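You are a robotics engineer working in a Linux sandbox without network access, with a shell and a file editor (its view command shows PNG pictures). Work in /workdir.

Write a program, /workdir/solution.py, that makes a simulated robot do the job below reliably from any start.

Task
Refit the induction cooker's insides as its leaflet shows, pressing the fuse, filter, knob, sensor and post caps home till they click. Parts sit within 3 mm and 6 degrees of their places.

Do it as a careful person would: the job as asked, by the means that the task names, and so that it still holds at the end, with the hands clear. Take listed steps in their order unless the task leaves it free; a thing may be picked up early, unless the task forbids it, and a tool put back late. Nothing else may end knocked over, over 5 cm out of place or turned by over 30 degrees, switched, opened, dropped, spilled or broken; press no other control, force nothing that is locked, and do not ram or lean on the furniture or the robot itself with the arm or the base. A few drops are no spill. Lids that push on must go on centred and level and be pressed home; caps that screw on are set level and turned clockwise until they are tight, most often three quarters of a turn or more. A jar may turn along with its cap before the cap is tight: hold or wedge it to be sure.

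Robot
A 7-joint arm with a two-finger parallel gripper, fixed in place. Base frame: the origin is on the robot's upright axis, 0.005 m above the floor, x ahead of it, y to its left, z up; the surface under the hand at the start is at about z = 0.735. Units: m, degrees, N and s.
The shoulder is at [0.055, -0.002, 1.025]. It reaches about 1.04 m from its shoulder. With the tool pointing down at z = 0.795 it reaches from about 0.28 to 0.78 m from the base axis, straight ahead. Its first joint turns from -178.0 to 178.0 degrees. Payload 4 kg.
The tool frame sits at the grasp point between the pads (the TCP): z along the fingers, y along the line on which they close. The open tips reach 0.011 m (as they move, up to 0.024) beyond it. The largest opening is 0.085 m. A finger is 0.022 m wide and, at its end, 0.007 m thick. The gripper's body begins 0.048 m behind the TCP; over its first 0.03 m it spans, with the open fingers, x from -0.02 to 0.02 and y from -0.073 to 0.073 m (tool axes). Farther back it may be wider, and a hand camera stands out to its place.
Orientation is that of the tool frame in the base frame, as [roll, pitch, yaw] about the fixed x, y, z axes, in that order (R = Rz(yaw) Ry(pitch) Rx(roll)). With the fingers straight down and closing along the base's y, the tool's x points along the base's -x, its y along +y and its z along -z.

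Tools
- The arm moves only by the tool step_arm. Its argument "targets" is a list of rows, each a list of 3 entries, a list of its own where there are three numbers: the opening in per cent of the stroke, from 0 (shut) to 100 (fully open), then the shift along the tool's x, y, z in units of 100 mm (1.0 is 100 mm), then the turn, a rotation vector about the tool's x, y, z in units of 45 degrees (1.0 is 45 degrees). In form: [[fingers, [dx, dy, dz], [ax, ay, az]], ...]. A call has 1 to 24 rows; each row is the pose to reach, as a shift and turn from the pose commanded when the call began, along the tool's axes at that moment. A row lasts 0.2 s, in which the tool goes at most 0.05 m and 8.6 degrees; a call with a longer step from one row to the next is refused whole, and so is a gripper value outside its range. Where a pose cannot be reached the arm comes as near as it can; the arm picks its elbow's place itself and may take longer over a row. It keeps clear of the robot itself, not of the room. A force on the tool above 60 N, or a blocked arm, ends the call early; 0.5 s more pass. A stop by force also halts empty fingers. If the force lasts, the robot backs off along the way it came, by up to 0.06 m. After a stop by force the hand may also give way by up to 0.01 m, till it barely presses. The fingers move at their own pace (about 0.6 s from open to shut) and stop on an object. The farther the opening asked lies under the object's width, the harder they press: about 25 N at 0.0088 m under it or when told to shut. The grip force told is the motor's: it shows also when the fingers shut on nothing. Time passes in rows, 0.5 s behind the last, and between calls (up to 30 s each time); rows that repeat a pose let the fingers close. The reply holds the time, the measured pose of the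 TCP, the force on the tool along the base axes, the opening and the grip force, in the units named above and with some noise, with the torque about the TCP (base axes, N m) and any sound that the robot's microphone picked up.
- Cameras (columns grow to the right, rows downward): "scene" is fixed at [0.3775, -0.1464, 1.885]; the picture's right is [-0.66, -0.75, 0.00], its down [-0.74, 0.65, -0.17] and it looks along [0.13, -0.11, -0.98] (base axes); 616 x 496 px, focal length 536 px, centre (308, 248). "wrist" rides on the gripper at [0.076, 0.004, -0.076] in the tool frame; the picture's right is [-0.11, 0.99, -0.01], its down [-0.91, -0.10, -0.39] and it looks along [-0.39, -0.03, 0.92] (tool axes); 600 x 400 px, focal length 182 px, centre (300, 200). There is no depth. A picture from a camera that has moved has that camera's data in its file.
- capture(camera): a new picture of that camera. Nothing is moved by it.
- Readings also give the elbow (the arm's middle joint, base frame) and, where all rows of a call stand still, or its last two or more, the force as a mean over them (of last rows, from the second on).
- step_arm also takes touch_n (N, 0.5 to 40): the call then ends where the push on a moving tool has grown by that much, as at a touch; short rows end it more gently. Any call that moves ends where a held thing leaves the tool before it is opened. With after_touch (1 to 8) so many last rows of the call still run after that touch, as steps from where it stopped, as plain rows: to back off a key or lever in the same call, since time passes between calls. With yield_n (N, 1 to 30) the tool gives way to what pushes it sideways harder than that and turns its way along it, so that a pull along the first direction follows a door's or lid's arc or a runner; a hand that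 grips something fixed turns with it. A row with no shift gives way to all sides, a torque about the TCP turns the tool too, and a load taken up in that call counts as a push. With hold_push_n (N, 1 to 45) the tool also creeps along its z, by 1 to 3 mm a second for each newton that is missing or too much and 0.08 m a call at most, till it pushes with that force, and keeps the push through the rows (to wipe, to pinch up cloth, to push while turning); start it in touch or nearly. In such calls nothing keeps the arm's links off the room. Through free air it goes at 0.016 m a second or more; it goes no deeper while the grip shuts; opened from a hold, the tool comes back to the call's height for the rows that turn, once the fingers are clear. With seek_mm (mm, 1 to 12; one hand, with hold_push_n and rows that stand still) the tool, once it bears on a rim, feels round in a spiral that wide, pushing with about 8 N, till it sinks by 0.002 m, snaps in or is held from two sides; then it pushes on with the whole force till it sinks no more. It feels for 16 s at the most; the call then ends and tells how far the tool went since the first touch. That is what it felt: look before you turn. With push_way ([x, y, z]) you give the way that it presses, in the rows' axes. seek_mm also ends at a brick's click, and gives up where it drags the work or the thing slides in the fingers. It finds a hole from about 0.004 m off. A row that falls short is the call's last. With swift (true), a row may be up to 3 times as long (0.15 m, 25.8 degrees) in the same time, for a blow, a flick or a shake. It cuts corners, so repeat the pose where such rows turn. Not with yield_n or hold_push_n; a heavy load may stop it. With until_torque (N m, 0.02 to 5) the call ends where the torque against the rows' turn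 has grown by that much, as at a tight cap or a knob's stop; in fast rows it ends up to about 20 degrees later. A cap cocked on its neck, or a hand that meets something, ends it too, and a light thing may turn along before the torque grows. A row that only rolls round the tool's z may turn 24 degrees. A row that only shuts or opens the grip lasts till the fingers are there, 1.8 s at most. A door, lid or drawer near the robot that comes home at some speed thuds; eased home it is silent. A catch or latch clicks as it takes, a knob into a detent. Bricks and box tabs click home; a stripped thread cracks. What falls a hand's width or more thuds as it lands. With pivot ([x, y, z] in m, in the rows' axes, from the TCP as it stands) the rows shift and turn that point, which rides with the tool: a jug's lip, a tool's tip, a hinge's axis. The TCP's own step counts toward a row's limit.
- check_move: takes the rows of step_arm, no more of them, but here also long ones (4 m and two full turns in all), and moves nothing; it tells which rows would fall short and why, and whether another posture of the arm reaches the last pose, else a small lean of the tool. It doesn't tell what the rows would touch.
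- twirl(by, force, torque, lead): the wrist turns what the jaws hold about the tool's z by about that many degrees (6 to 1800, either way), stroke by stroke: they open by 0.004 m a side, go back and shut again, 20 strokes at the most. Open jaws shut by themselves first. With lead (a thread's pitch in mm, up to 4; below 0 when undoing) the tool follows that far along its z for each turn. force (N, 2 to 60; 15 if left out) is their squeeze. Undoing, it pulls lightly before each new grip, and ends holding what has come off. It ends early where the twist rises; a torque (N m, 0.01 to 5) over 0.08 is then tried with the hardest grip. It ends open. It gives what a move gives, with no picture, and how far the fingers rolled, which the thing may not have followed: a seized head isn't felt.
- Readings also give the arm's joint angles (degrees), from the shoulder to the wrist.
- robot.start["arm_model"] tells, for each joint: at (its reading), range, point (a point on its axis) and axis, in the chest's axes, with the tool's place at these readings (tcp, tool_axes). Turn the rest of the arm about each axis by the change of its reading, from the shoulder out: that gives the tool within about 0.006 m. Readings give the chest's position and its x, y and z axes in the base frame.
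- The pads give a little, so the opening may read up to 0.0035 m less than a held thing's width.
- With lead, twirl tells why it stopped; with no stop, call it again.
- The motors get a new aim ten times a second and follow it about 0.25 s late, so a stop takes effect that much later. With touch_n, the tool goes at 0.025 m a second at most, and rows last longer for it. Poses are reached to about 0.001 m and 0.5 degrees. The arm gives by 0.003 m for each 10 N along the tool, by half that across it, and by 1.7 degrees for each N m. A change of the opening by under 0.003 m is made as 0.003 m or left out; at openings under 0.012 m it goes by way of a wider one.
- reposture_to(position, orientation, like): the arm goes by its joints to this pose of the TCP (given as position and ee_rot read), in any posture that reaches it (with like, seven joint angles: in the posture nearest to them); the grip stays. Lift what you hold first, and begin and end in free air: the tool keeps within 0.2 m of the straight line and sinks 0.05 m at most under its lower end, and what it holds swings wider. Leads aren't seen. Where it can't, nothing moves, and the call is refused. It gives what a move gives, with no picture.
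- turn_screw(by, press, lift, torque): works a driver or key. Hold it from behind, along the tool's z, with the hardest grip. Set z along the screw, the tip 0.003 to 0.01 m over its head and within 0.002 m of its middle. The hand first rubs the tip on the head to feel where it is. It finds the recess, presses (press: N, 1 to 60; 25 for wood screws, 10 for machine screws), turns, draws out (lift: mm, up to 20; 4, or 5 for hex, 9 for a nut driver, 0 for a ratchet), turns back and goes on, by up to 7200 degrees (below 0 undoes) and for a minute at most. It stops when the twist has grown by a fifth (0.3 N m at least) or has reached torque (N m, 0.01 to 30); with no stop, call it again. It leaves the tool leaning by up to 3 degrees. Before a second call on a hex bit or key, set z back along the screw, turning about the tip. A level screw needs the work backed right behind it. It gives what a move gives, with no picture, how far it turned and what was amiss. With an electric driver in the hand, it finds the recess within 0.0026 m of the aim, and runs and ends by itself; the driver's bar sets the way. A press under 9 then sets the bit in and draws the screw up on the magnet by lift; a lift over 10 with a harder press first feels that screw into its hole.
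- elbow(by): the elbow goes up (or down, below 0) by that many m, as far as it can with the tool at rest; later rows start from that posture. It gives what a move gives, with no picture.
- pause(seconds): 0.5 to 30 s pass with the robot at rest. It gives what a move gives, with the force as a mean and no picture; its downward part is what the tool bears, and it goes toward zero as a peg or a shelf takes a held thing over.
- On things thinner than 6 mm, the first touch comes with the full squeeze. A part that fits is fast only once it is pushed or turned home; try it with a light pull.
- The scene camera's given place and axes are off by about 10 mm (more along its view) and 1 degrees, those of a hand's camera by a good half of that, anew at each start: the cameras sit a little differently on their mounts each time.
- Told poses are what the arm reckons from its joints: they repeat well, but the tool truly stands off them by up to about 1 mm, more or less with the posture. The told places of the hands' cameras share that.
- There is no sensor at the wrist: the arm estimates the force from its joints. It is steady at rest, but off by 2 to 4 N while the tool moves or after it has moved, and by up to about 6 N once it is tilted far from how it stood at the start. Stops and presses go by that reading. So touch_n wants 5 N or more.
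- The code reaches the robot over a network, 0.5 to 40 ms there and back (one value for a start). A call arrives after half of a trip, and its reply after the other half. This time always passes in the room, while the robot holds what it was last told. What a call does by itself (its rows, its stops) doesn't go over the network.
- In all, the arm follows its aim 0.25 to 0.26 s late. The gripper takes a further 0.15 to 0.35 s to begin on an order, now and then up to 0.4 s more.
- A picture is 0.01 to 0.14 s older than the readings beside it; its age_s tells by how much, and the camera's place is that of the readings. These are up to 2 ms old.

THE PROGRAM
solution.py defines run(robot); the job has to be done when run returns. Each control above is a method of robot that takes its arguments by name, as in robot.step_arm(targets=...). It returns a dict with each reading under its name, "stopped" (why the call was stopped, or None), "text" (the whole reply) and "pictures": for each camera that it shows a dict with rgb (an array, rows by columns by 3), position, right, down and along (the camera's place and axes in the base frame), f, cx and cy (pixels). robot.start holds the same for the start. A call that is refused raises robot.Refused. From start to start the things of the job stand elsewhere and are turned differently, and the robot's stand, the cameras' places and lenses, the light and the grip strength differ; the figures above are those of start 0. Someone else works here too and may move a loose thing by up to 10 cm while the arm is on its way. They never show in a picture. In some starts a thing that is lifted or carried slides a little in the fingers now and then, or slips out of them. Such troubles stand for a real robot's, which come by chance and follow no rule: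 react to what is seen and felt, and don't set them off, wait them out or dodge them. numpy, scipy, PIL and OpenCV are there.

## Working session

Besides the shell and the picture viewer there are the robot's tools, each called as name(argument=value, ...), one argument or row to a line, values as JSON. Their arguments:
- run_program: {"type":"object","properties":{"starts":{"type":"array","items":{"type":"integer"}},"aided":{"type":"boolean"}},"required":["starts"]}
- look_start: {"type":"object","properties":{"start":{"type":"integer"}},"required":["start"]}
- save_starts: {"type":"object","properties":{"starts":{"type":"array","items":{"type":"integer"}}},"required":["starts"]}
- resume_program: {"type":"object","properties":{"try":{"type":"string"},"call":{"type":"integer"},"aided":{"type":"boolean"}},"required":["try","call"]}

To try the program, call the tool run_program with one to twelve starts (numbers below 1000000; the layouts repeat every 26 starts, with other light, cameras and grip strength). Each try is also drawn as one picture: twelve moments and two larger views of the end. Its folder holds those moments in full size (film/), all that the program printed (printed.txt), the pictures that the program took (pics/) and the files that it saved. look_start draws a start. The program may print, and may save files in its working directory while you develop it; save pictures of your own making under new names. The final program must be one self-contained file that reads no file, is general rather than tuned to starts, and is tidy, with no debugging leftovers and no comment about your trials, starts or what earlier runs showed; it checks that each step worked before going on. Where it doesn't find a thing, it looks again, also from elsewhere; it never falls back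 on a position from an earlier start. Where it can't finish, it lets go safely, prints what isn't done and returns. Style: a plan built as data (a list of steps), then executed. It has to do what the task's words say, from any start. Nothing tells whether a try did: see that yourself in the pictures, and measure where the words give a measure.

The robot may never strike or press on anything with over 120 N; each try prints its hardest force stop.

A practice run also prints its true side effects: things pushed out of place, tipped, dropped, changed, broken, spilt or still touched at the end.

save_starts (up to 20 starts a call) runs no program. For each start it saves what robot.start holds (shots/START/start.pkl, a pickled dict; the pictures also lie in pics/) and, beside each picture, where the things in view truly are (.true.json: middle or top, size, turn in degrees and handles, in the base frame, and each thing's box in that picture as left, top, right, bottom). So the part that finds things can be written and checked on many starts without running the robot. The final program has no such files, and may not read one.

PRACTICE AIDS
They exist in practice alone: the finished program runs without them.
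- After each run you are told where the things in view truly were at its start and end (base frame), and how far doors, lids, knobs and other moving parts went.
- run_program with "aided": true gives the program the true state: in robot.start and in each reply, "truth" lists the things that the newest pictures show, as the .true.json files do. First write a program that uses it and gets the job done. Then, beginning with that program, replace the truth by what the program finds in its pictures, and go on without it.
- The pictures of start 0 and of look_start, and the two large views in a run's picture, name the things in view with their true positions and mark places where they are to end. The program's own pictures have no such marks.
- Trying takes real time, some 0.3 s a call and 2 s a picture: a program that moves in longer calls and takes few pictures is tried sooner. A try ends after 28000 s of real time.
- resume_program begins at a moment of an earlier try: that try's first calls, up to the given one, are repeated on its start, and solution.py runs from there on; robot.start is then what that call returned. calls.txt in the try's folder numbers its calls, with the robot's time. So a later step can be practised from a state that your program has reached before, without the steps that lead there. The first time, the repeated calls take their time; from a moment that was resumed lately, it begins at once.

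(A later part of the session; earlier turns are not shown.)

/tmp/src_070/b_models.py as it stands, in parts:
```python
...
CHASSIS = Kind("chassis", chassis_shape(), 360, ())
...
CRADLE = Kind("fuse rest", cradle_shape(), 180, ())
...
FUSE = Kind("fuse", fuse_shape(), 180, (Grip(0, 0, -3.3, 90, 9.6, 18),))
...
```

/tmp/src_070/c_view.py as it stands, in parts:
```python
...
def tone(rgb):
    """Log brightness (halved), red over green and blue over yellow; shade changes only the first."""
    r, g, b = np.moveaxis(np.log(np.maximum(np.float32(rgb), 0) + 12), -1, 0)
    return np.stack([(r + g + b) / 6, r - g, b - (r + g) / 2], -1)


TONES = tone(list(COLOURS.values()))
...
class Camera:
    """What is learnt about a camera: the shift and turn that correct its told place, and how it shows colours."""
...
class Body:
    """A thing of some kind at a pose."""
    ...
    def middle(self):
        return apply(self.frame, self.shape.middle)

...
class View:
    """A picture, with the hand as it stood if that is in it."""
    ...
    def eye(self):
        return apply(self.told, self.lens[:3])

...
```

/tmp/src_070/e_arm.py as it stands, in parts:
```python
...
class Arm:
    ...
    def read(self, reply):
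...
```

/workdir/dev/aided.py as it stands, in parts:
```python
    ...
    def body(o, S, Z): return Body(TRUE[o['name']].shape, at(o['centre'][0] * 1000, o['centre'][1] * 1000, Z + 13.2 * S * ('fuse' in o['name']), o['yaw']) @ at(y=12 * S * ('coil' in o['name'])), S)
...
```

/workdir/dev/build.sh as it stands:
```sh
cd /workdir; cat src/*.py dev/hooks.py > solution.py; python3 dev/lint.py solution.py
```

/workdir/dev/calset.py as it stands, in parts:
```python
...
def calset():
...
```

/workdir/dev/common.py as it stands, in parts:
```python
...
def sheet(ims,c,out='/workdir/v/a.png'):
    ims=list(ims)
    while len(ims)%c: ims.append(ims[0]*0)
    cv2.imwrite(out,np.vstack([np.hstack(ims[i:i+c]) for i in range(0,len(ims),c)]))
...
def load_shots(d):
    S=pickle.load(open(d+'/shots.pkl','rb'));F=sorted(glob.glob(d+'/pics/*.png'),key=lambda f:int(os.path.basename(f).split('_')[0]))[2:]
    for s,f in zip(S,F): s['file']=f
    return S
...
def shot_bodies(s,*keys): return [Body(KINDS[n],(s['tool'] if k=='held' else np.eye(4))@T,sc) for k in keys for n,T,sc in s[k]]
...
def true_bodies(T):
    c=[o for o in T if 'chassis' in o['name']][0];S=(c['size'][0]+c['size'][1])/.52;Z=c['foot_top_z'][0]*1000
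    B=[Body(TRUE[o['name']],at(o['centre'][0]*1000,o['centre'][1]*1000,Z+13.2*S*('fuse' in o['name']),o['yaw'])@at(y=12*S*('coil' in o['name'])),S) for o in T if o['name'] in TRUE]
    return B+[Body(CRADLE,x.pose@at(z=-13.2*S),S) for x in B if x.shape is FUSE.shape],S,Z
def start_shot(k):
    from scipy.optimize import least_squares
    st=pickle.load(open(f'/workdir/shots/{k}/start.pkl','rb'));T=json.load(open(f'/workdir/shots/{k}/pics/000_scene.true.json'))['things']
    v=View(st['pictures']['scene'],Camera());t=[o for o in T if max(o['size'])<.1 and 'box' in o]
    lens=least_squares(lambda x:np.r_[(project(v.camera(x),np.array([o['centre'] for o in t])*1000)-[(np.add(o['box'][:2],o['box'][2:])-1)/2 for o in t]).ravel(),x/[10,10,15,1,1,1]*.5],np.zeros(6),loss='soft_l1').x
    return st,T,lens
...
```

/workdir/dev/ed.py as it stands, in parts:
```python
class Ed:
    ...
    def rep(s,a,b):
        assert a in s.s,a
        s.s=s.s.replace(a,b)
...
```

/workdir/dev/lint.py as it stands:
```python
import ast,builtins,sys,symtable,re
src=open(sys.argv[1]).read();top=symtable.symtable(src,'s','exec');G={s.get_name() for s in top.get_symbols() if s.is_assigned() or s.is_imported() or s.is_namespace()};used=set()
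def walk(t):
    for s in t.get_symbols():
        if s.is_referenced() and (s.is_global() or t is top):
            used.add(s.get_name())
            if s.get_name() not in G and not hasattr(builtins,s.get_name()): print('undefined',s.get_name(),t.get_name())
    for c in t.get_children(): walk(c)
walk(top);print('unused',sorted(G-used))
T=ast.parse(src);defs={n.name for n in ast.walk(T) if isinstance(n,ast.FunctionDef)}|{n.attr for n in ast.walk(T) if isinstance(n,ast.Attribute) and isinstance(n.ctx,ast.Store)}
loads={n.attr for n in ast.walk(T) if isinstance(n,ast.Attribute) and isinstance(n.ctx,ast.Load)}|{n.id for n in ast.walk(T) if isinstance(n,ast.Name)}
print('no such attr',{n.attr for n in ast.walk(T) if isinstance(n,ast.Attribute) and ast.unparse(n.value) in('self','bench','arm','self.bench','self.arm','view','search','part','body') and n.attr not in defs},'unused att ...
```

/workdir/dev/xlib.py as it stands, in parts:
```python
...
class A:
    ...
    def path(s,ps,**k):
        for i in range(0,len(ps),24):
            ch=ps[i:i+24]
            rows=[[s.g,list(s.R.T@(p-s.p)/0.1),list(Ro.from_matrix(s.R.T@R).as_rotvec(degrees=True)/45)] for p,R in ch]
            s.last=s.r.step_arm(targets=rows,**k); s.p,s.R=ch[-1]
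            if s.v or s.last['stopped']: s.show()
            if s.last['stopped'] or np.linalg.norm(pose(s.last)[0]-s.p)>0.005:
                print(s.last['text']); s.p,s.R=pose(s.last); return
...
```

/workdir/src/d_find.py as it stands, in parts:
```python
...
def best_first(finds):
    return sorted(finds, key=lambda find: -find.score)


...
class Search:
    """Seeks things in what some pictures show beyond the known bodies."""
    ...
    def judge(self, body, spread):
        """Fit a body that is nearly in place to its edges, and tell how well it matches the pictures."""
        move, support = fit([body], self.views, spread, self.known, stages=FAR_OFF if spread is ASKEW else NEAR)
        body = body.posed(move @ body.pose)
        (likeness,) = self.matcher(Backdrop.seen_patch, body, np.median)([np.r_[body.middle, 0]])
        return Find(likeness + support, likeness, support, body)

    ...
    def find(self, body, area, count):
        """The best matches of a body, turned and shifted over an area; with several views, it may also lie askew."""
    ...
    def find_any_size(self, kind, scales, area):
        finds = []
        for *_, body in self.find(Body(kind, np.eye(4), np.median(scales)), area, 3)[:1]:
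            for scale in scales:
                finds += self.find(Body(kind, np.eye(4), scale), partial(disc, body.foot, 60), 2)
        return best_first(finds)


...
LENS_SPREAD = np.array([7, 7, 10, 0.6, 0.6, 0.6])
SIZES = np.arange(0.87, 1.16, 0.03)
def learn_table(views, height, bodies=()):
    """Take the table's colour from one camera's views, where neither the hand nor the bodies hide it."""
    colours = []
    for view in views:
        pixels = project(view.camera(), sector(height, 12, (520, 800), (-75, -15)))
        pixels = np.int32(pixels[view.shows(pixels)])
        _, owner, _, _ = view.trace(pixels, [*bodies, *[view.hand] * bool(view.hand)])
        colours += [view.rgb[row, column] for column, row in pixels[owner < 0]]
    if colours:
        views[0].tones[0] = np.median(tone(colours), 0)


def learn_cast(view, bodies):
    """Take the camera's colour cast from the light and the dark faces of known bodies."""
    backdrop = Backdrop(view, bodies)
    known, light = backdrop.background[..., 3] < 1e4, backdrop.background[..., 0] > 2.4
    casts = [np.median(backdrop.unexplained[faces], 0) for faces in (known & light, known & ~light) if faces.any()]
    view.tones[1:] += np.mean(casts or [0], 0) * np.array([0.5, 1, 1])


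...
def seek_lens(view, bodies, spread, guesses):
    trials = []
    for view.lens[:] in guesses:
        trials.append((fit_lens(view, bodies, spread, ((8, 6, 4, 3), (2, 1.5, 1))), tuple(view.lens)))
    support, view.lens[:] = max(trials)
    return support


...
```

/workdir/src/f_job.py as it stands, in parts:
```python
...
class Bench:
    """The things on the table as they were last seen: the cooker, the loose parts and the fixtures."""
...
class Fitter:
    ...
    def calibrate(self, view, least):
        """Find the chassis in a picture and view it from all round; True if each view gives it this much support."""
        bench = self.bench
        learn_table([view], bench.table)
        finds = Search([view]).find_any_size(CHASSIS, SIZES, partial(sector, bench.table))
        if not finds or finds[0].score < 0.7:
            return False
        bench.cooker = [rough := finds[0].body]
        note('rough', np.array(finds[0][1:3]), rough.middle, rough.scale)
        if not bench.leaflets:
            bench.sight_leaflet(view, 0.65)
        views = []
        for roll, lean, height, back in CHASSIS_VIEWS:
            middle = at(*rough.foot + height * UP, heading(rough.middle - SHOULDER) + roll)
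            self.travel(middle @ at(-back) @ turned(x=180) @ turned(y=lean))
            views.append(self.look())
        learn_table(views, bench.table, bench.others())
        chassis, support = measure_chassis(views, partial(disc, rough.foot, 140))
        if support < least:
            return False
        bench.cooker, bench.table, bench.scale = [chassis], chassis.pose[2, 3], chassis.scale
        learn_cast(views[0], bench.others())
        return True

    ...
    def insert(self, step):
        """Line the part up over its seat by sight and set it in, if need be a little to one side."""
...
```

```bash
cd /workdir && export OMP_NUM_THREADS=1; python3 - <<'EOF'
import pickle,os
CS=pickle.load(open('/tmp/calset.pkl','rb'))
for k in (20086,72,56):
    d=os.path.dirname(os.path.dirname(CS[k][0][0]['file']));print(d)
    print(''.join([l[:140] for l in open(d+'/log.txt') if 'rough' in l or 'calibration' in l][-9:]))
exec(open('/workdir/dev/common.py').read())
sheet([cv2.resize(cv2.imread(s['file']),None,fx=.5,fy=.5) for k in (20086,72,56) for s in CS[k][0]],6)
EOF
sh dev/build.sh
```

```text
/workdir/runs/061_start20086
[3 4] rough [0.85 0.57] [ 488.38 -398.67  768.8 ] 0.960
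[22 13] calibration [ 4.97 -0.87 10.98  0.25  0.06  0.53] [ 415.73 -423.26  736.74] [   0.06   -0.07 -137.5 ] 0.970 0.037
[22 17] calibration [ 4.97 -0.87 10.98  0.25  0.06  0.53] [ 415.73 -423.26  736.74] [   0.06   -0.07 -137.5 ] 0.970 0.037
[22 22] calibration [ 4.97 -0.87 10.98  0.25  0.06  0.53] [ 415.73 -423.26  736.74] [   0.06   -0.07 -137.5 ] 0.970 0.037
[22 26] calibration [ 5.04 -0.91 10.98  0.23  0.02  0.53] [ 423.02 -430.45  737.38] [-0.33  0.25 42.42] 0.966 0.033
[22 31] calibration [ 5.02 -0.91 10.98  0.24  0.04  0.54] [ 423.04 -430.61  737.22] [-0.27  0.2  42.43] 0.967 0.032
[22 35] calibration [ 5.09 -0.7  10.8   0.43 -0.04  0.51] [ 473.93 -412.66  737.55] [  -0.06    0.04 -137.41] 0.968 0.041
[25 39] rough [0.83 0.58] [ 429.92 -408.13  768.8 ] 0.960
[43 43] calibration [ 4.86 -0.9  11.02  0.26  0.09  0.56] [ 415.86 -423.31  736.56] [   0.08    0.02 -137.52] 0.971 0.623

/workdir/runs/038_start72
[21 14] calibration [-1.08  5.5  -1.07  0.1   0.31 -0.44] [ 332.28 -492.48  745.74] [   0.02    0.13 -120.79] 1.035 0.047
[21 18] calibration [-1.08  5.5  -1.07  0.1   0.31 -0.44] [ 332.28 -492.48  745.73] [   0.02    0.13 -120.79] 1.035 0.047
[21 21] calibration [-0.95  5.22 -1.01 -0.04  0.29 -0.37] [ 377.54 -512.28  747.77] [ -0.53  -1.21 -31.16] 0.837 0.051
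[21 25] calibration [-0.86  5.41 -1.08  0.09  0.24 -0.37] [ 361.73 -509.97  745.64] [ 0.05 -0.01 59.09] 1.035 0.090
[21 28] calibration [-0.96  5.64 -1.29  0.3   0.3  -0.36] [ 349.09 -484.42  752.28] [   1.46   -1.31 -121.22] 1.092 0.127
[24 31] rough [0.76 0.59] [ 323.46 -493.11  770.6 ] 1.020
[42 34] calibration [-1.47  5.32 -0.91  0.02  0.48 -0.49] [ 339.16 -497.33  746.59] [-0.75 -0.5  59.03] 1.039 0.223
[42 37] calibration [-1.26  5.46 -0.98  0.1   0.37 -0.46] [ 305.64 -507.78  738.24] [  0.05   0.09 -30.77] 1.079 0.166
[42 40] calibration [-1.25  5.5  -0.95  0.1   0.36 -0.48] [ 332.22 -492.51  745.92] [   0.01    0.09 -120.74] 1.035 0.660

/workdir/runs/059_start56
[51 54] rough [0.52 0.26] [630.24 321.61 771.5 ] 1.050
[71 58] calibration [-3.84 -5.06  1.38  0.33  0.28  0.45] [543.94 288.2  732.19] [  0.02  -0.07 139.13] 0.976 0.020
[71 61] calibration [-3.99 -5.38  1.65  0.07  0.35  0.43] [399.78 301.76 722.58] [  -0.07   -0.11 -145.88] 1.006 0.021
[71 64] calibration [-3.91 -5.34  1.6   0.1   0.31  0.45] [387.1  121.68 754.38] [0.04 0.42 7.35] 1.061 0.000
[71 67] calibration [-3.76 -5.46  1.72 -0.03  0.2   0.43] [590.94 177.86 727.94] [  -0.13    0.17 -130.3 ] 1.171 0.038
[71 70] calibration [-4.42 -5.55  1.82 -0.07  0.62  0.43] [588.75 344.37 728.65] [  -0.24    0.14 -130.58] 1.157 0.047
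[71 73] calibration [-3.71 -5.22  1.5   0.19  0.2   0.46] [545.13 246.6  738.88] [  0.01  -0.12 136.49] 1.129 0.039
[77 76] rough [0.48 0.55] [ 502.   -404.44  770.62] 1.020
[95 80] calibration [-3.78 -5.    1.44  0.37  0.32  0.45] [ 512.27 -400.88  732.31] [   0.04    0.06 -122.58] 1.051 0.629

unused ['NAMES']
no such attr set() unused attr {'__getattr__'}
```

View /workdir/v/a.png

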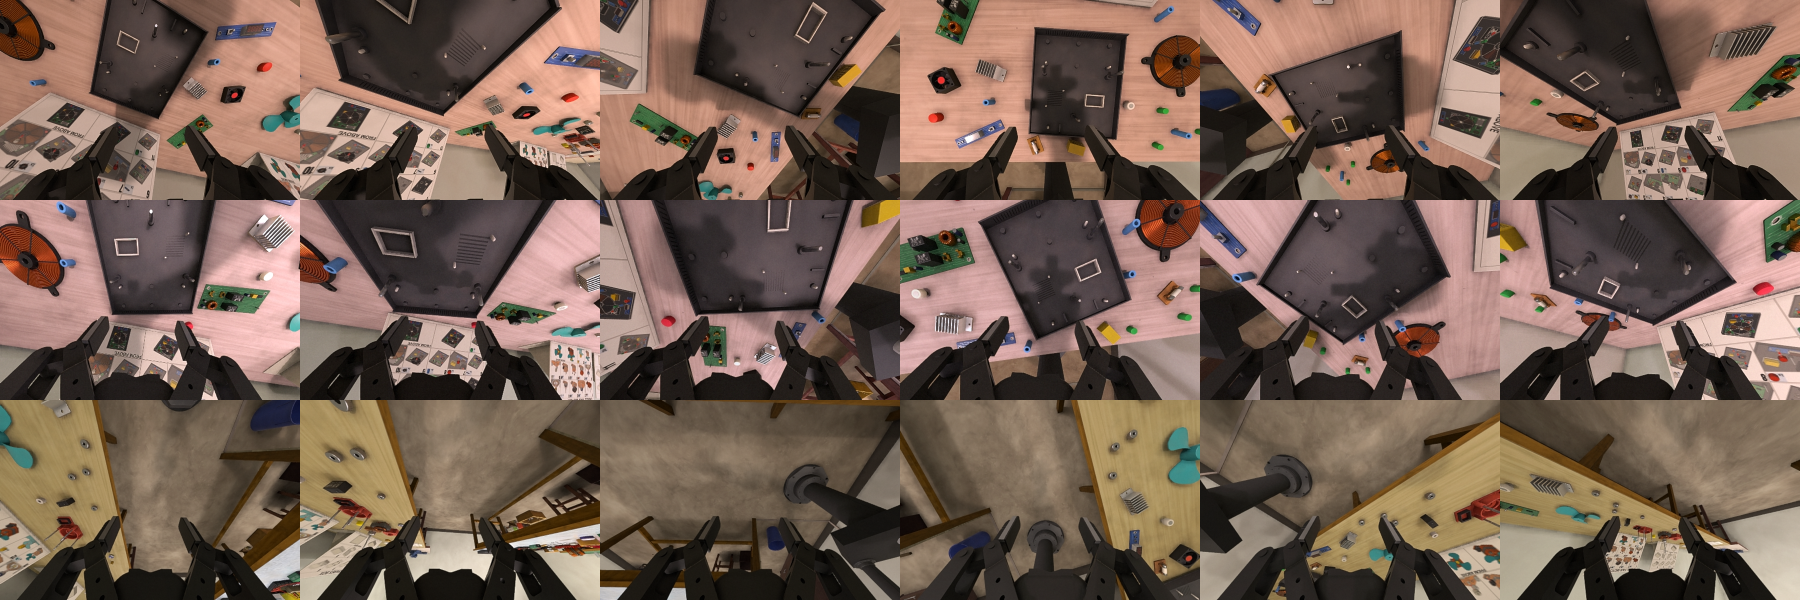

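```bash
cd /workdir && export OMP_NUM_THREADS=1; sed -n '/^class Search/,/^def leaflet_in/p' src/d_find.py; cat > /tmp/a.py <<'EOF'
exec(open('/workdir/dev/common.py').read())
for d in sorted(glob.glob('shots/*'),key=lambda d:int(d.split('/')[1])):
    k=int(d.split('/')[1]);st=pickle.load(open(d+'/start.pkl','rb'));T=json.load(open(d+'/pics/000_scene.true.json'))['things']
    c=[o for o in T if 'chassis' in o['name']][0]
    v=View(st['pictures']['scene'],Camera());learn_table([v],740)
    F=Search([v]).find_any_size(CHASSIS,SIZES,partial(sector,740))
    ok=[norm(f.body.middle[:2]-np.array(c['centre'][:2])*1000)<70 for f in F]
    g=[f for f,o in zip(F,ok) if o][:1];b=[f for f,o in zip(F,ok) if not o][:1]
    print(k,ok[0],*['%.2f'%x for f in (g,b) for x in (f[0][:3] if f else (0,0,0))],b and b[0].body.middle[:2].round(),flush=True)
EOF
timeout 578 python3 /tmp/a.py > /tmp/rough.txt; wc -l /tmp/rough.txt; awk '$3-$6<0.25' /tmp/rough.txt
```

```text
class Search:
    """Seeks things in what some pictures show beyond the known bodies."""

    def __init__(self, views, known=()):
        self.views, self.known = views, list(known)
        self.backdrops = [Backdrop(view, known) for view in views]

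    def add(self, body):
        self.known.append(body)
        for backdrop in self.backdrops:
            backdrop.add(body)

    def matcher(self, patch_of, body, average=np.mean):
        """A function that gives the pictures' likeness to a body at some places."""
        patches = [(backdrop, patch_of(backdrop, body)) for backdrop in self.backdrops]
        return lambda places: average([b.likeness(patch, np.array(places)) for b, patch in patches], 0)

    def judge(self, body, spread):
        """Fit a body that is nearly in place to its edges, and tell how well it matches the pictures."""
        move, support = fit([body], self.views, spread, self.known, stages=FAR_OFF if spread is ASKEW else NEAR)
        body = body.posed(move @ body.pose)
        (likeness,) = self.matcher(Backdrop.seen_patch, body, np.median)([np.r_[body.middle, 0]])
        return Find(likeness + support, likeness, support, body)

    def ranked(self, guesses, finds=()):
        return best_first([*finds, *(self.judge(guess, guess.play) for guess in guesses)])

    def settled(self, body, steps):
        return put(body, climb(self.matcher(Backdrop.seen_patch, body), np.r_[body.middle, 0], steps))

    def by_colour(self, body, area, count):
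        """Poses of a body, on any of the spots that area(step) lists, at which the pictures have its colours."""
        step, period, view = min(breadth(body) / 3, 25), body.period, self.views[0]
        turn = 0 if period == ROUND else min(np.degrees(step / body.radius), 20)
        match, steps = self.matcher(Backdrop.plan_patch, body), np.array([step, step, 0, turn]) / 2
        spots, turns = area(step) + (0, 0, body.middle[2]), np.arange(0, period, turn or period)
        spots = spots[view.shows(project(view.camera(), spots), -60)]
        if not len(spots):
            return []
        places = np.c_[np.repeat(spots, len(turns), 0), np.tile(turns, len(spots))]
        places = [climb(match, place, steps) for place in peaks(places, match(places), 2.5 * step, period, 4 * count)]
        origin, arm = put(body, places[match(places).argmax()]).pose[:3, 3], body.middle - body.pose[:3, 3]
        about = [np.r_[apply(at(*origin, yaw), arm), yaw] for yaw in range(0, period, 3)]
        places = np.array(places + [climb(match, about[match(about).argmax()], steps / 2)])
        return [self.settled(put(body, p), steps) for p in peaks(places, match(places), 2.5 * step, period, count)]

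    def find(self, body, area, count):
        """The best matches of a body, turned and shifted over an area; with several views, it may also lie askew."""
        finds = self.ranked(self.by_colour(body, area, count))
        if body.kind is HEAT_SINK and body.is_upright:
            finds = self.ranked(self.backdrops[0].by_stripes(body, area, count), finds)
            fins_off = [body.posed(find.body.pose @ at(fins * FIN_PITCH * body.scale))
                        for find in finds[:1] for fins in (-2, -1, 1, 2)]
            finds = self.ranked(fins_off, finds)
        if len(self.views) > 1:
            finds += [self.judge(self.settled(find.body, (2, 2, 5, 0)), ASKEW) for find in finds[:count]]
        return best_first(finds)

    def find_any_size(self, kind, scales, area):
        finds = []
        for *_, body in self.find(Body(kind, np.eye(4), np.median(scales)), area, 3)[:1]:
            for scale in scales:
                finds += self.find(Body(kind, np.eye(4), scale), partial(disc, body.foot, 60), 2)
        return best_first(finds)


def leaflet_in(view, table):
118 /tmp/rough.txt
4 False 0.00 0.00 0.00 0.75 0.46 0.28 [655. 311.]
12 False 0.00 0.00 0.00 0.70 0.64 0.06 [456. 238.]
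40001 False 0.00 0.00 0.00 0.46 0.24 0.22 [ 604. -636.]
40007 False 0.00 0.00 0.00 0.55 0.27 0.27 [ 802. -578.]
40010 False 0.00 0.00 0.00 0.68 0.38 0.30 [ -98. -429.]
40014 False 0.00 0.00 0.00 0.81 0.48 0.33 [ -39. -484.]
40015 False 0.00 0.00 0.00 0.59 0.44 0.15 [ 300. -469.]
40020 False 0.00 0.00 0.00 0.39 0.25 0.13 [875.  22.]
40028 False 0.00 0.00 0.00 0.59 0.37 0.22 [ 404. -471.]
40037 True 0.87 0.40 0.47 0.64 0.39 0.25 [ 551. -543.]
40043 False 0.00 0.00 0.00 0.71 0.39 0.33 [ -67. -393.]
40048 False 0.00 0.00 0.00 0.38 0.23 0.15 [983. 296.]
40052 False 0.00 0.00 0.00 0.56 0.39 0.16 [479. 243.]
40065 True 0.68 0.50 0.19 0.58 0.41 0.17 [ 477. -191.]
40072 False 0.00 0.00 0.00 0.48 0.27 0.21 [ 548. -411.]
40073 False 0.00 0.00 0.00 0.62 0.28 0.34 [ 727. -642.]
40078 False 0.00 0.00 0.00 0.51 0.46 0.05 [-183. -649.]
40083 False 0.49 0.27 0.21 0.50 0.28 0.22 [ 436. -516.]
```

```bash
cd /workdir && export OMP_NUM_THREADS=1; grep -c rough runs/06*/log.txt runs/059*/log.txt| awk -F: '$2>1' | tr '\n' ' '; cat > /tmp/a.py <<'EOF'
exec(open('/workdir/dev/common.py').read())
def test(k,p,c):
    v=View(p,Camera());learn_table([v],740);s=Search([v]);t=time.time();out=[]
    for *sc,body in s.find(Body(CHASSIS,np.eye(4),np.median(SIZES)),partial(sector,740),5):
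        f=best_first(f for scale in SIZES for f in s.find(Body(CHASSIS,np.eye(4),scale),partial(disc,body.foot,60),2))
        out.append('%.2f>%.2f%s'%(sc[0],f[0].score,'*'*int(norm(f[0].body.middle[:2]-c)<70)) if f else '-')
    print(k,*out,'%.0fs'%(time.time()-t),flush=True)
ims=[]
S=load_shots('runs/059_start56');test('56p',dict(S[0]['picture'],rgb=cv2.imread(S[0]['file'])[:,:,::-1]),np.array([512,-401]));ims.append(cv2.imread(S[0]['file']))
for l in open('/tmp/rough.txt'):
    if 'False' in l:
        k=int(l.split()[0]);d=f'shots/{k}';st=pickle.load(open(d+'/start.pkl','rb'));T=json.load(open(d+'/pics/000_scene.true.json'))['things']
        c=[o for o in T if 'chassis' in o['name']][0];test(k,st['pictures']['scene'],np.array(c['centre'][:2])*1000);ims.append(st['pictures']['scene']['rgb'][:,:,::-1])
sheet([cv2.resize(i,(308,248)) for i in ims],6)
EOF
timeout 578 python3 /tmp/a.py
```

```text
runs/061_start20086/log.txt:2 runs/059_start56/log.txt:4 56p 0.82>1.14* 0.75>0.78 0.73>0.78 0.72>0.78 0.67>0.77 11s
4 0.67>0.75 0.63>0.66 0.61>0.66 0.61>0.66 0.57>0.66 10s
12 0.67>0.70 0.63>0.70 0.63>0.70 0.63>0.70 0.63>0.70 10s
40001 0.44>0.51 0.41>0.48 0.39>0.46 0.37>0.43 0.34>0.42 10s
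40007 0.56>0.55 0.49>0.55 0.45>0.56 0.41>0.55 0.33>0.38 11s
40010 0.68>0.68 0.66>0.68 0.59>0.68 0.55>1.21* 0.54>1.21* 11s
40014 0.68>0.75 0.66>0.81 0.60>0.61 0.59>0.61 0.59>0.80 11s
40015 0.49>0.59 0.48>0.60 0.45>0.60 0.45>0.61 0.40>0.60 11s
40020 0.36>0.39 0.28>0.34 0.27>0.36 0.25>0.34 0.22>0.39 10s
40028 0.57>0.59 0.55>0.61 0.55>0.61 0.54>0.60 0.50>0.61 11s
40043 0.67>0.71 0.64>0.71 0.63>0.73 0.62>0.71 0.49>0.56 11s
40048 0.64>1.12* 0.34>0.38 0.33>0.43 0.33>0.40 0.31>0.40 10s
40052 0.50>0.56 0.49>0.54 0.48>0.56 0.47>0.56 0.46>0.68 11s
40072 0.46>0.48 0.44>0.48 0.43>0.48 0.42>0.49 0.38>0.49 12s
40073 0.56>0.62 0.54>0.62 0.54>0.64 0.53>0.64 0.42>0.53 9s
40078 0.58>0.51 0.56>0.60 0.53>0.51 0.47>0.51 0.46>0.52 9s
40083 0.76>0.50 0.45>0.51 0.43>0.45 0.42>0.46 0.41>0.51 9s
```

View /workdir/v/a.png

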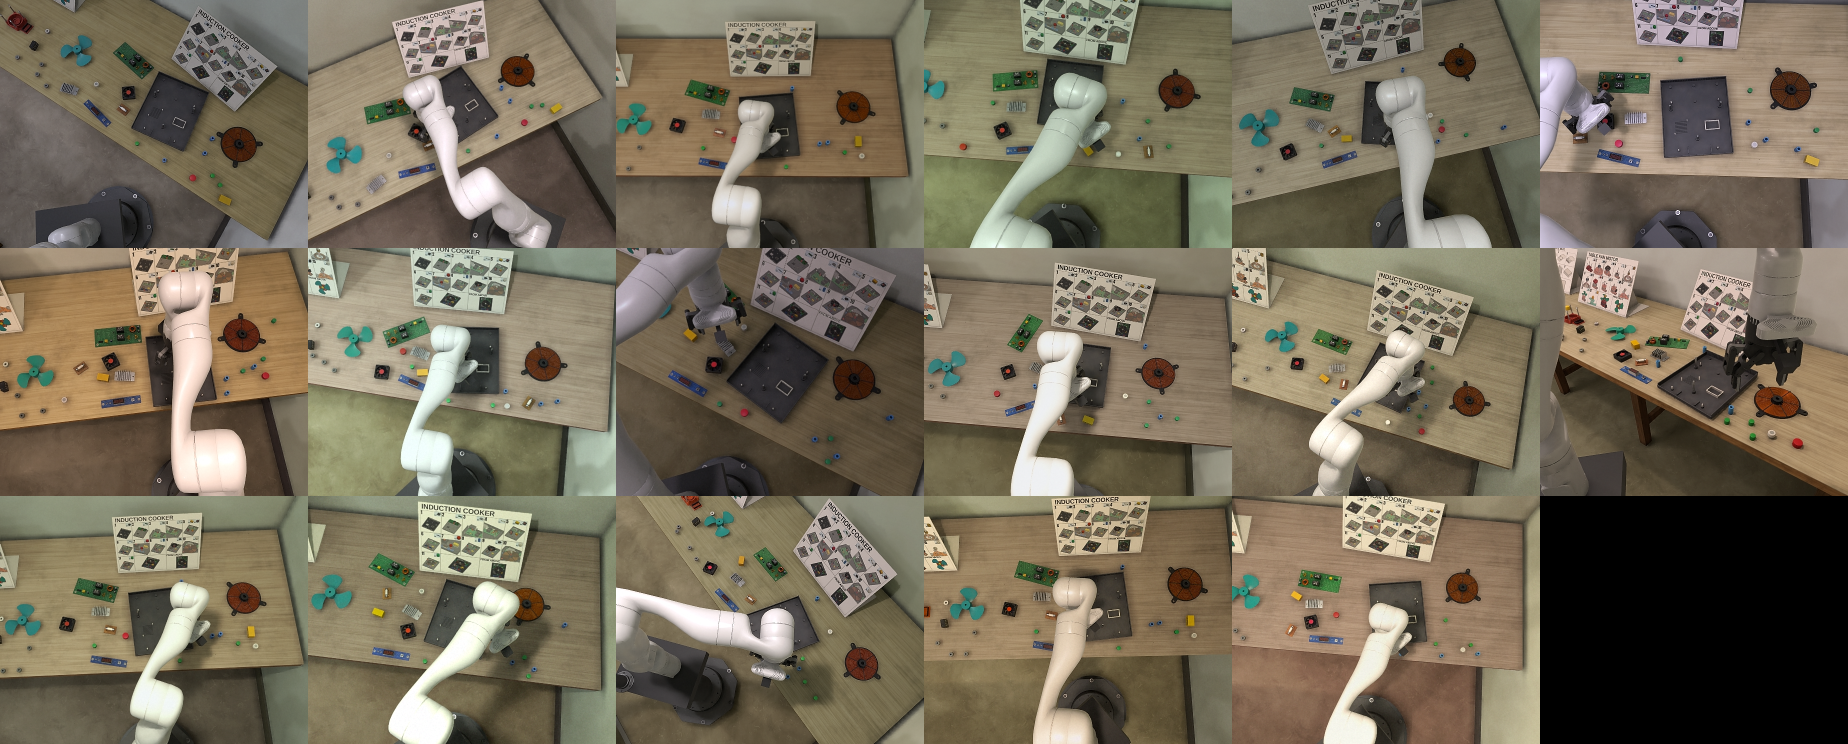

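```bash
cd /workdir && export OMP_NUM_THREADS=1; python3 - <<'EOF'
import sys; sys.path.insert(0,'dev')
from ed import Ed
with Ed('src/d_find.py') as e:
    e.rep('''        finds = []
        for *_, body in self.find(Body(kind, np.eye(4), np.median(scales)), area, 3)[:1]:
            for scale in scales:
                finds += self.find(Body(kind, np.eye(4), scale), partial(disc, body.foot, 60), 2)
        return best_first(finds)
''','''        return best_first(find for scale in scales for find in self.find(Body(kind, np.eye(4), scale), area, count))
''')
    e.rep("def find_any_size(self, kind, scales, area):","def find_any_size(self, kind, scales, area, count=4):")
with Ed('src/f_job.py') as e:
    e.rep("find_any_size(CHASSIS, SIZES, partial(sector, bench.table))","find_any_size(CHASSIS, SIZES, partial(sector, bench.table), 16)")
EOF
cat > /tmp/a.py <<'EOF'
exec(open('/workdir/dev/common.py').read())
def test(k,p,c):
    v=View(p,Camera());learn_table([v],740);t=time.time()
    F=Search([v]).find_any_size(CHASSIS,SIZES,partial(sector,740),16)
    ok=[norm(f.body.middle[:2]-c)<70 for f in F]
    g=[f for f,o in zip(F,ok) if o][:1];b=[f for f,o in zip(F,ok) if not o][:1]
    print(k,ok[0],*['%.2f'%x for f in (g,b) for x in (f[0][:3] if f else (0,0,0))],'%.0fs'%(time.time()-t),flush=True)
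for k in (40010,40020,40048):
    d=f'shots/{k}';st=pickle.load(open(d+'/start.pkl','rb'));T=json.load(open(d+'/pics/000_scene.true.json'))['things']
    test(k,st['pictures']['scene'],np.array([o for o in T if 'chassis' in o['name']][0]['centre'][:2])*1000)
CS=pickle.load(open('/tmp/calset.pkl','rb'))
for k in [56]+list(CS)[::-1]:
    S=load_shots(os.path.dirname(os.path.dirname(CS[k][0][0]['file'])));s=next(s for s in S if s['loose'])
    test(k,dict(S[0]['picture'],rgb=cv2.imread(S[0]['file'])[:,:,::-1]),shot_bodies(s,'cooker')[0].middle[:2])
EOF
timeout 500 python3 /tmp/a.py > /tmp/rough2.txt; wc -l /tmp/rough2.txt; head -4 /tmp/rough2.txt; sort -k3,3n /tmp/rough2.txt | head -6; sort -k6,6nr /tmp/rough2.txt | head -5
```

```text
13 /tmp/rough2.txt
40010 True 1.21 0.50 0.70 0.69 0.41 0.28 39s
40020 False 0.35 0.20 0.14 0.44 0.28 0.15 39s
40048 True 1.12 0.55 0.57 0.40 0.23 0.17 39s
56 True 1.14 0.61 0.52 0.78 0.52 0.26 40s
40020 False 0.35 0.20 0.14 0.44 0.28 0.15 39s
40056 True 1.09 0.57 0.53 0.68 0.43 0.25 33s
78076 True 1.10 0.64 0.46 0.51 0.32 0.19 42s
40048 True 1.12 0.55 0.57 0.40 0.23 0.17 39s
56 True 1.14 0.61 0.52 0.78 0.52 0.26 40s
40010 True 1.21 0.50 0.70 0.69 0.41 0.28 39s
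40099 True 1.52 0.86 0.66 0.95 0.61 0.34 37s
40072 True 1.45 0.82 0.63 0.93 0.64 0.29 36s
40058 True 1.36 0.85 0.52 0.89 0.64 0.24 35s
56 True 1.14 0.61 0.52 0.78 0.52 0.26 40s
40010 True 1.21 0.50 0.70 0.69 0.41 0.28 39s
```

```bash
cd /workdir && export OMP_NUM_THREADS=1; cat > /tmp/a.py <<'EOF'
exec(open('/workdir/dev/common.py').read())
L=[]
for d in glob.glob('shots/*'):
    st=pickle.load(open(d+'/start.pkl','rb'));v=View(st['pictures']['scene'],Camera());learn_table([v],740);L.append((round(float(v.tones[0,0]),2),int(d.split('/')[1])))
L.sort();print(L[:12],L[len(L)//2],L[-3:],TONES[:3,0])
for _,k in L[:7]:
    st,T,lens=start_shot(k);B,S,Z=true_bodies(T);ch=[b for b in B if b.kind is CHASSIS][0]
    for w in (0,.5,.8):
        v=View(st['pictures']['scene'],Camera());learn_table([v],740)
        v.tones[1:,0]+=w*min(0,v.tones[0,0]-TONES[0,0])
        F=Search([v]).find_any_size(CHASSIS,S*np.array([.97,1,1.03]),partial(sector,740),8)
        ok=[norm(f.body.middle[:2]-ch.middle[:2])<70 for f in F]
        g=[f for f,o in zip(F,ok) if o][:1];b=[f for f,o in zip(F,ok) if not o][:1]
        v.lens[:]=lens;seek_lens(v,[ch],2*LENS_SPREAD,[lens]);be=Bench();be.cooker=[ch];be.table=Z;be.scale=S
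        learn_cast(v,[ch])
        sc=[Search([v],[ch]).judge(x,x.play).likeness for x in B if x.kind not in (CHASSIS,FUSE,CRADLE)]
        print(k,w,ok[0],*['%.2f'%x for f in (g,b) for x in (f[0][:3] if f else (0,0,0))],'cast %.2f'%(v.tones[1,0]-TONES[1,0]),'parts %.2f'%np.median(sc),flush=True)
EOF
timeout 570 python3 /tmp/a.py
```

```text
[(2.11, 40020), (2.15, 40056), (2.16, 40018), (2.16, 40044), (2.19, 15), (2.2, 40048), (2.2, 40071), (2.21, 2), (2.23, 8), (2.25, 21), (2.26, 40050), (2.27, 40022)] (2.39, 40078) [(2.55, 40025), (2.56, 17), (2.59, 40035)] [2.45 2.02 2.16]
40020 0 False 0.00 0.00 0.00 0.37 0.26 0.12 cast -0.11 parts 0.76
40020 0.5 True 0.82 0.38 0.44 0.24 0.10 0.14 cast -0.20 parts 0.78
40020 0.8 True 0.90 0.46 0.44 0.40 0.22 0.17 cast -0.25 parts 0.78
40056 0 True 0.95 0.59 0.35 0.65 0.37 0.28 cast -0.03 parts 0.81
40056 0.5 True 0.99 0.66 0.33 0.76 0.47 0.29 cast -0.14 parts 0.82
40056 0.8 True 1.00 0.67 0.32 0.78 0.48 0.29 cast -0.19 parts 0.82
40018 0 True 1.28 0.71 0.57 0.71 0.52 0.19 cast -0.07 parts 0.82
40018 0.5 True 1.39 0.81 0.58 0.54 0.40 0.14 cast -0.15 parts 0.84
40018 0.8 True 1.40 0.83 0.57 0.00 0.00 0.00 cast -0.20 parts 0.84
40044 0 True 1.01 0.60 0.41 0.50 0.43 0.07 cast -0.06 parts 0.70
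40044 0.5 True 1.24 0.76 0.47 0.70 0.49 0.21 cast -0.14 parts 0.72
40044 0.8 True 1.32 0.78 0.55 0.00 0.00 0.00 cast -0.18 parts 0.74
15 0 True 1.41 0.68 0.72 0.63 0.35 0.28 cast -0.05 parts 0.82
15 0.5 True 1.50 0.78 0.72 0.00 0.00 0.00 cast -0.12 parts 0.83
15 0.8 True 1.50 0.79 0.71 0.00 0.00 0.00 cast -0.16 parts 0.83
40048 0 True 1.14 0.55 0.59 0.35 0.23 0.12 cast -0.02 parts 0.76
40048 0.5 True 1.20 0.64 0.56 0.31 0.19 0.12 cast -0.09 parts 0.78
40048 0.8 True 1.02 0.64 0.38 0.50 0.35 0.15 cast -0.13 parts 0.79
40071 0 True 1.01 0.38 0.63 0.37 0.11 0.26 cast -0.07 parts 0.75
40071 0.5 True 1.13 0.50 0.63 0.34 0.18 0.16 cast -0.15 parts 0.76
40071 0.8 True 1.17 0.54 0.63 0.36 0.22 0.14 cast -0.19 parts 0.77
```

```bash
cd /workdir && export OMP_NUM_THREADS=1; python3 - <<'EOF'
import sys; sys.path.insert(0,'dev')
from ed import Ed
with Ed('src/d_find.py') as e:
    e.rep('''        views[0].tones[0] = np.median(tone(colours), 0)
''','''        table = np.median(tone(colours), 0)
        dimming = 0.7 * max(0, TONES[0, 0] - table[0])  # a dark table mostly means a dim picture
        views[0].tones[:] = [table, *(TONES[1:] - (dimming, 0, 0))]
''')
EOF
sh dev/build.sh
```

```text
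unused ['NAMES']
no such attr set() unused attr {'__getattr__'}
```

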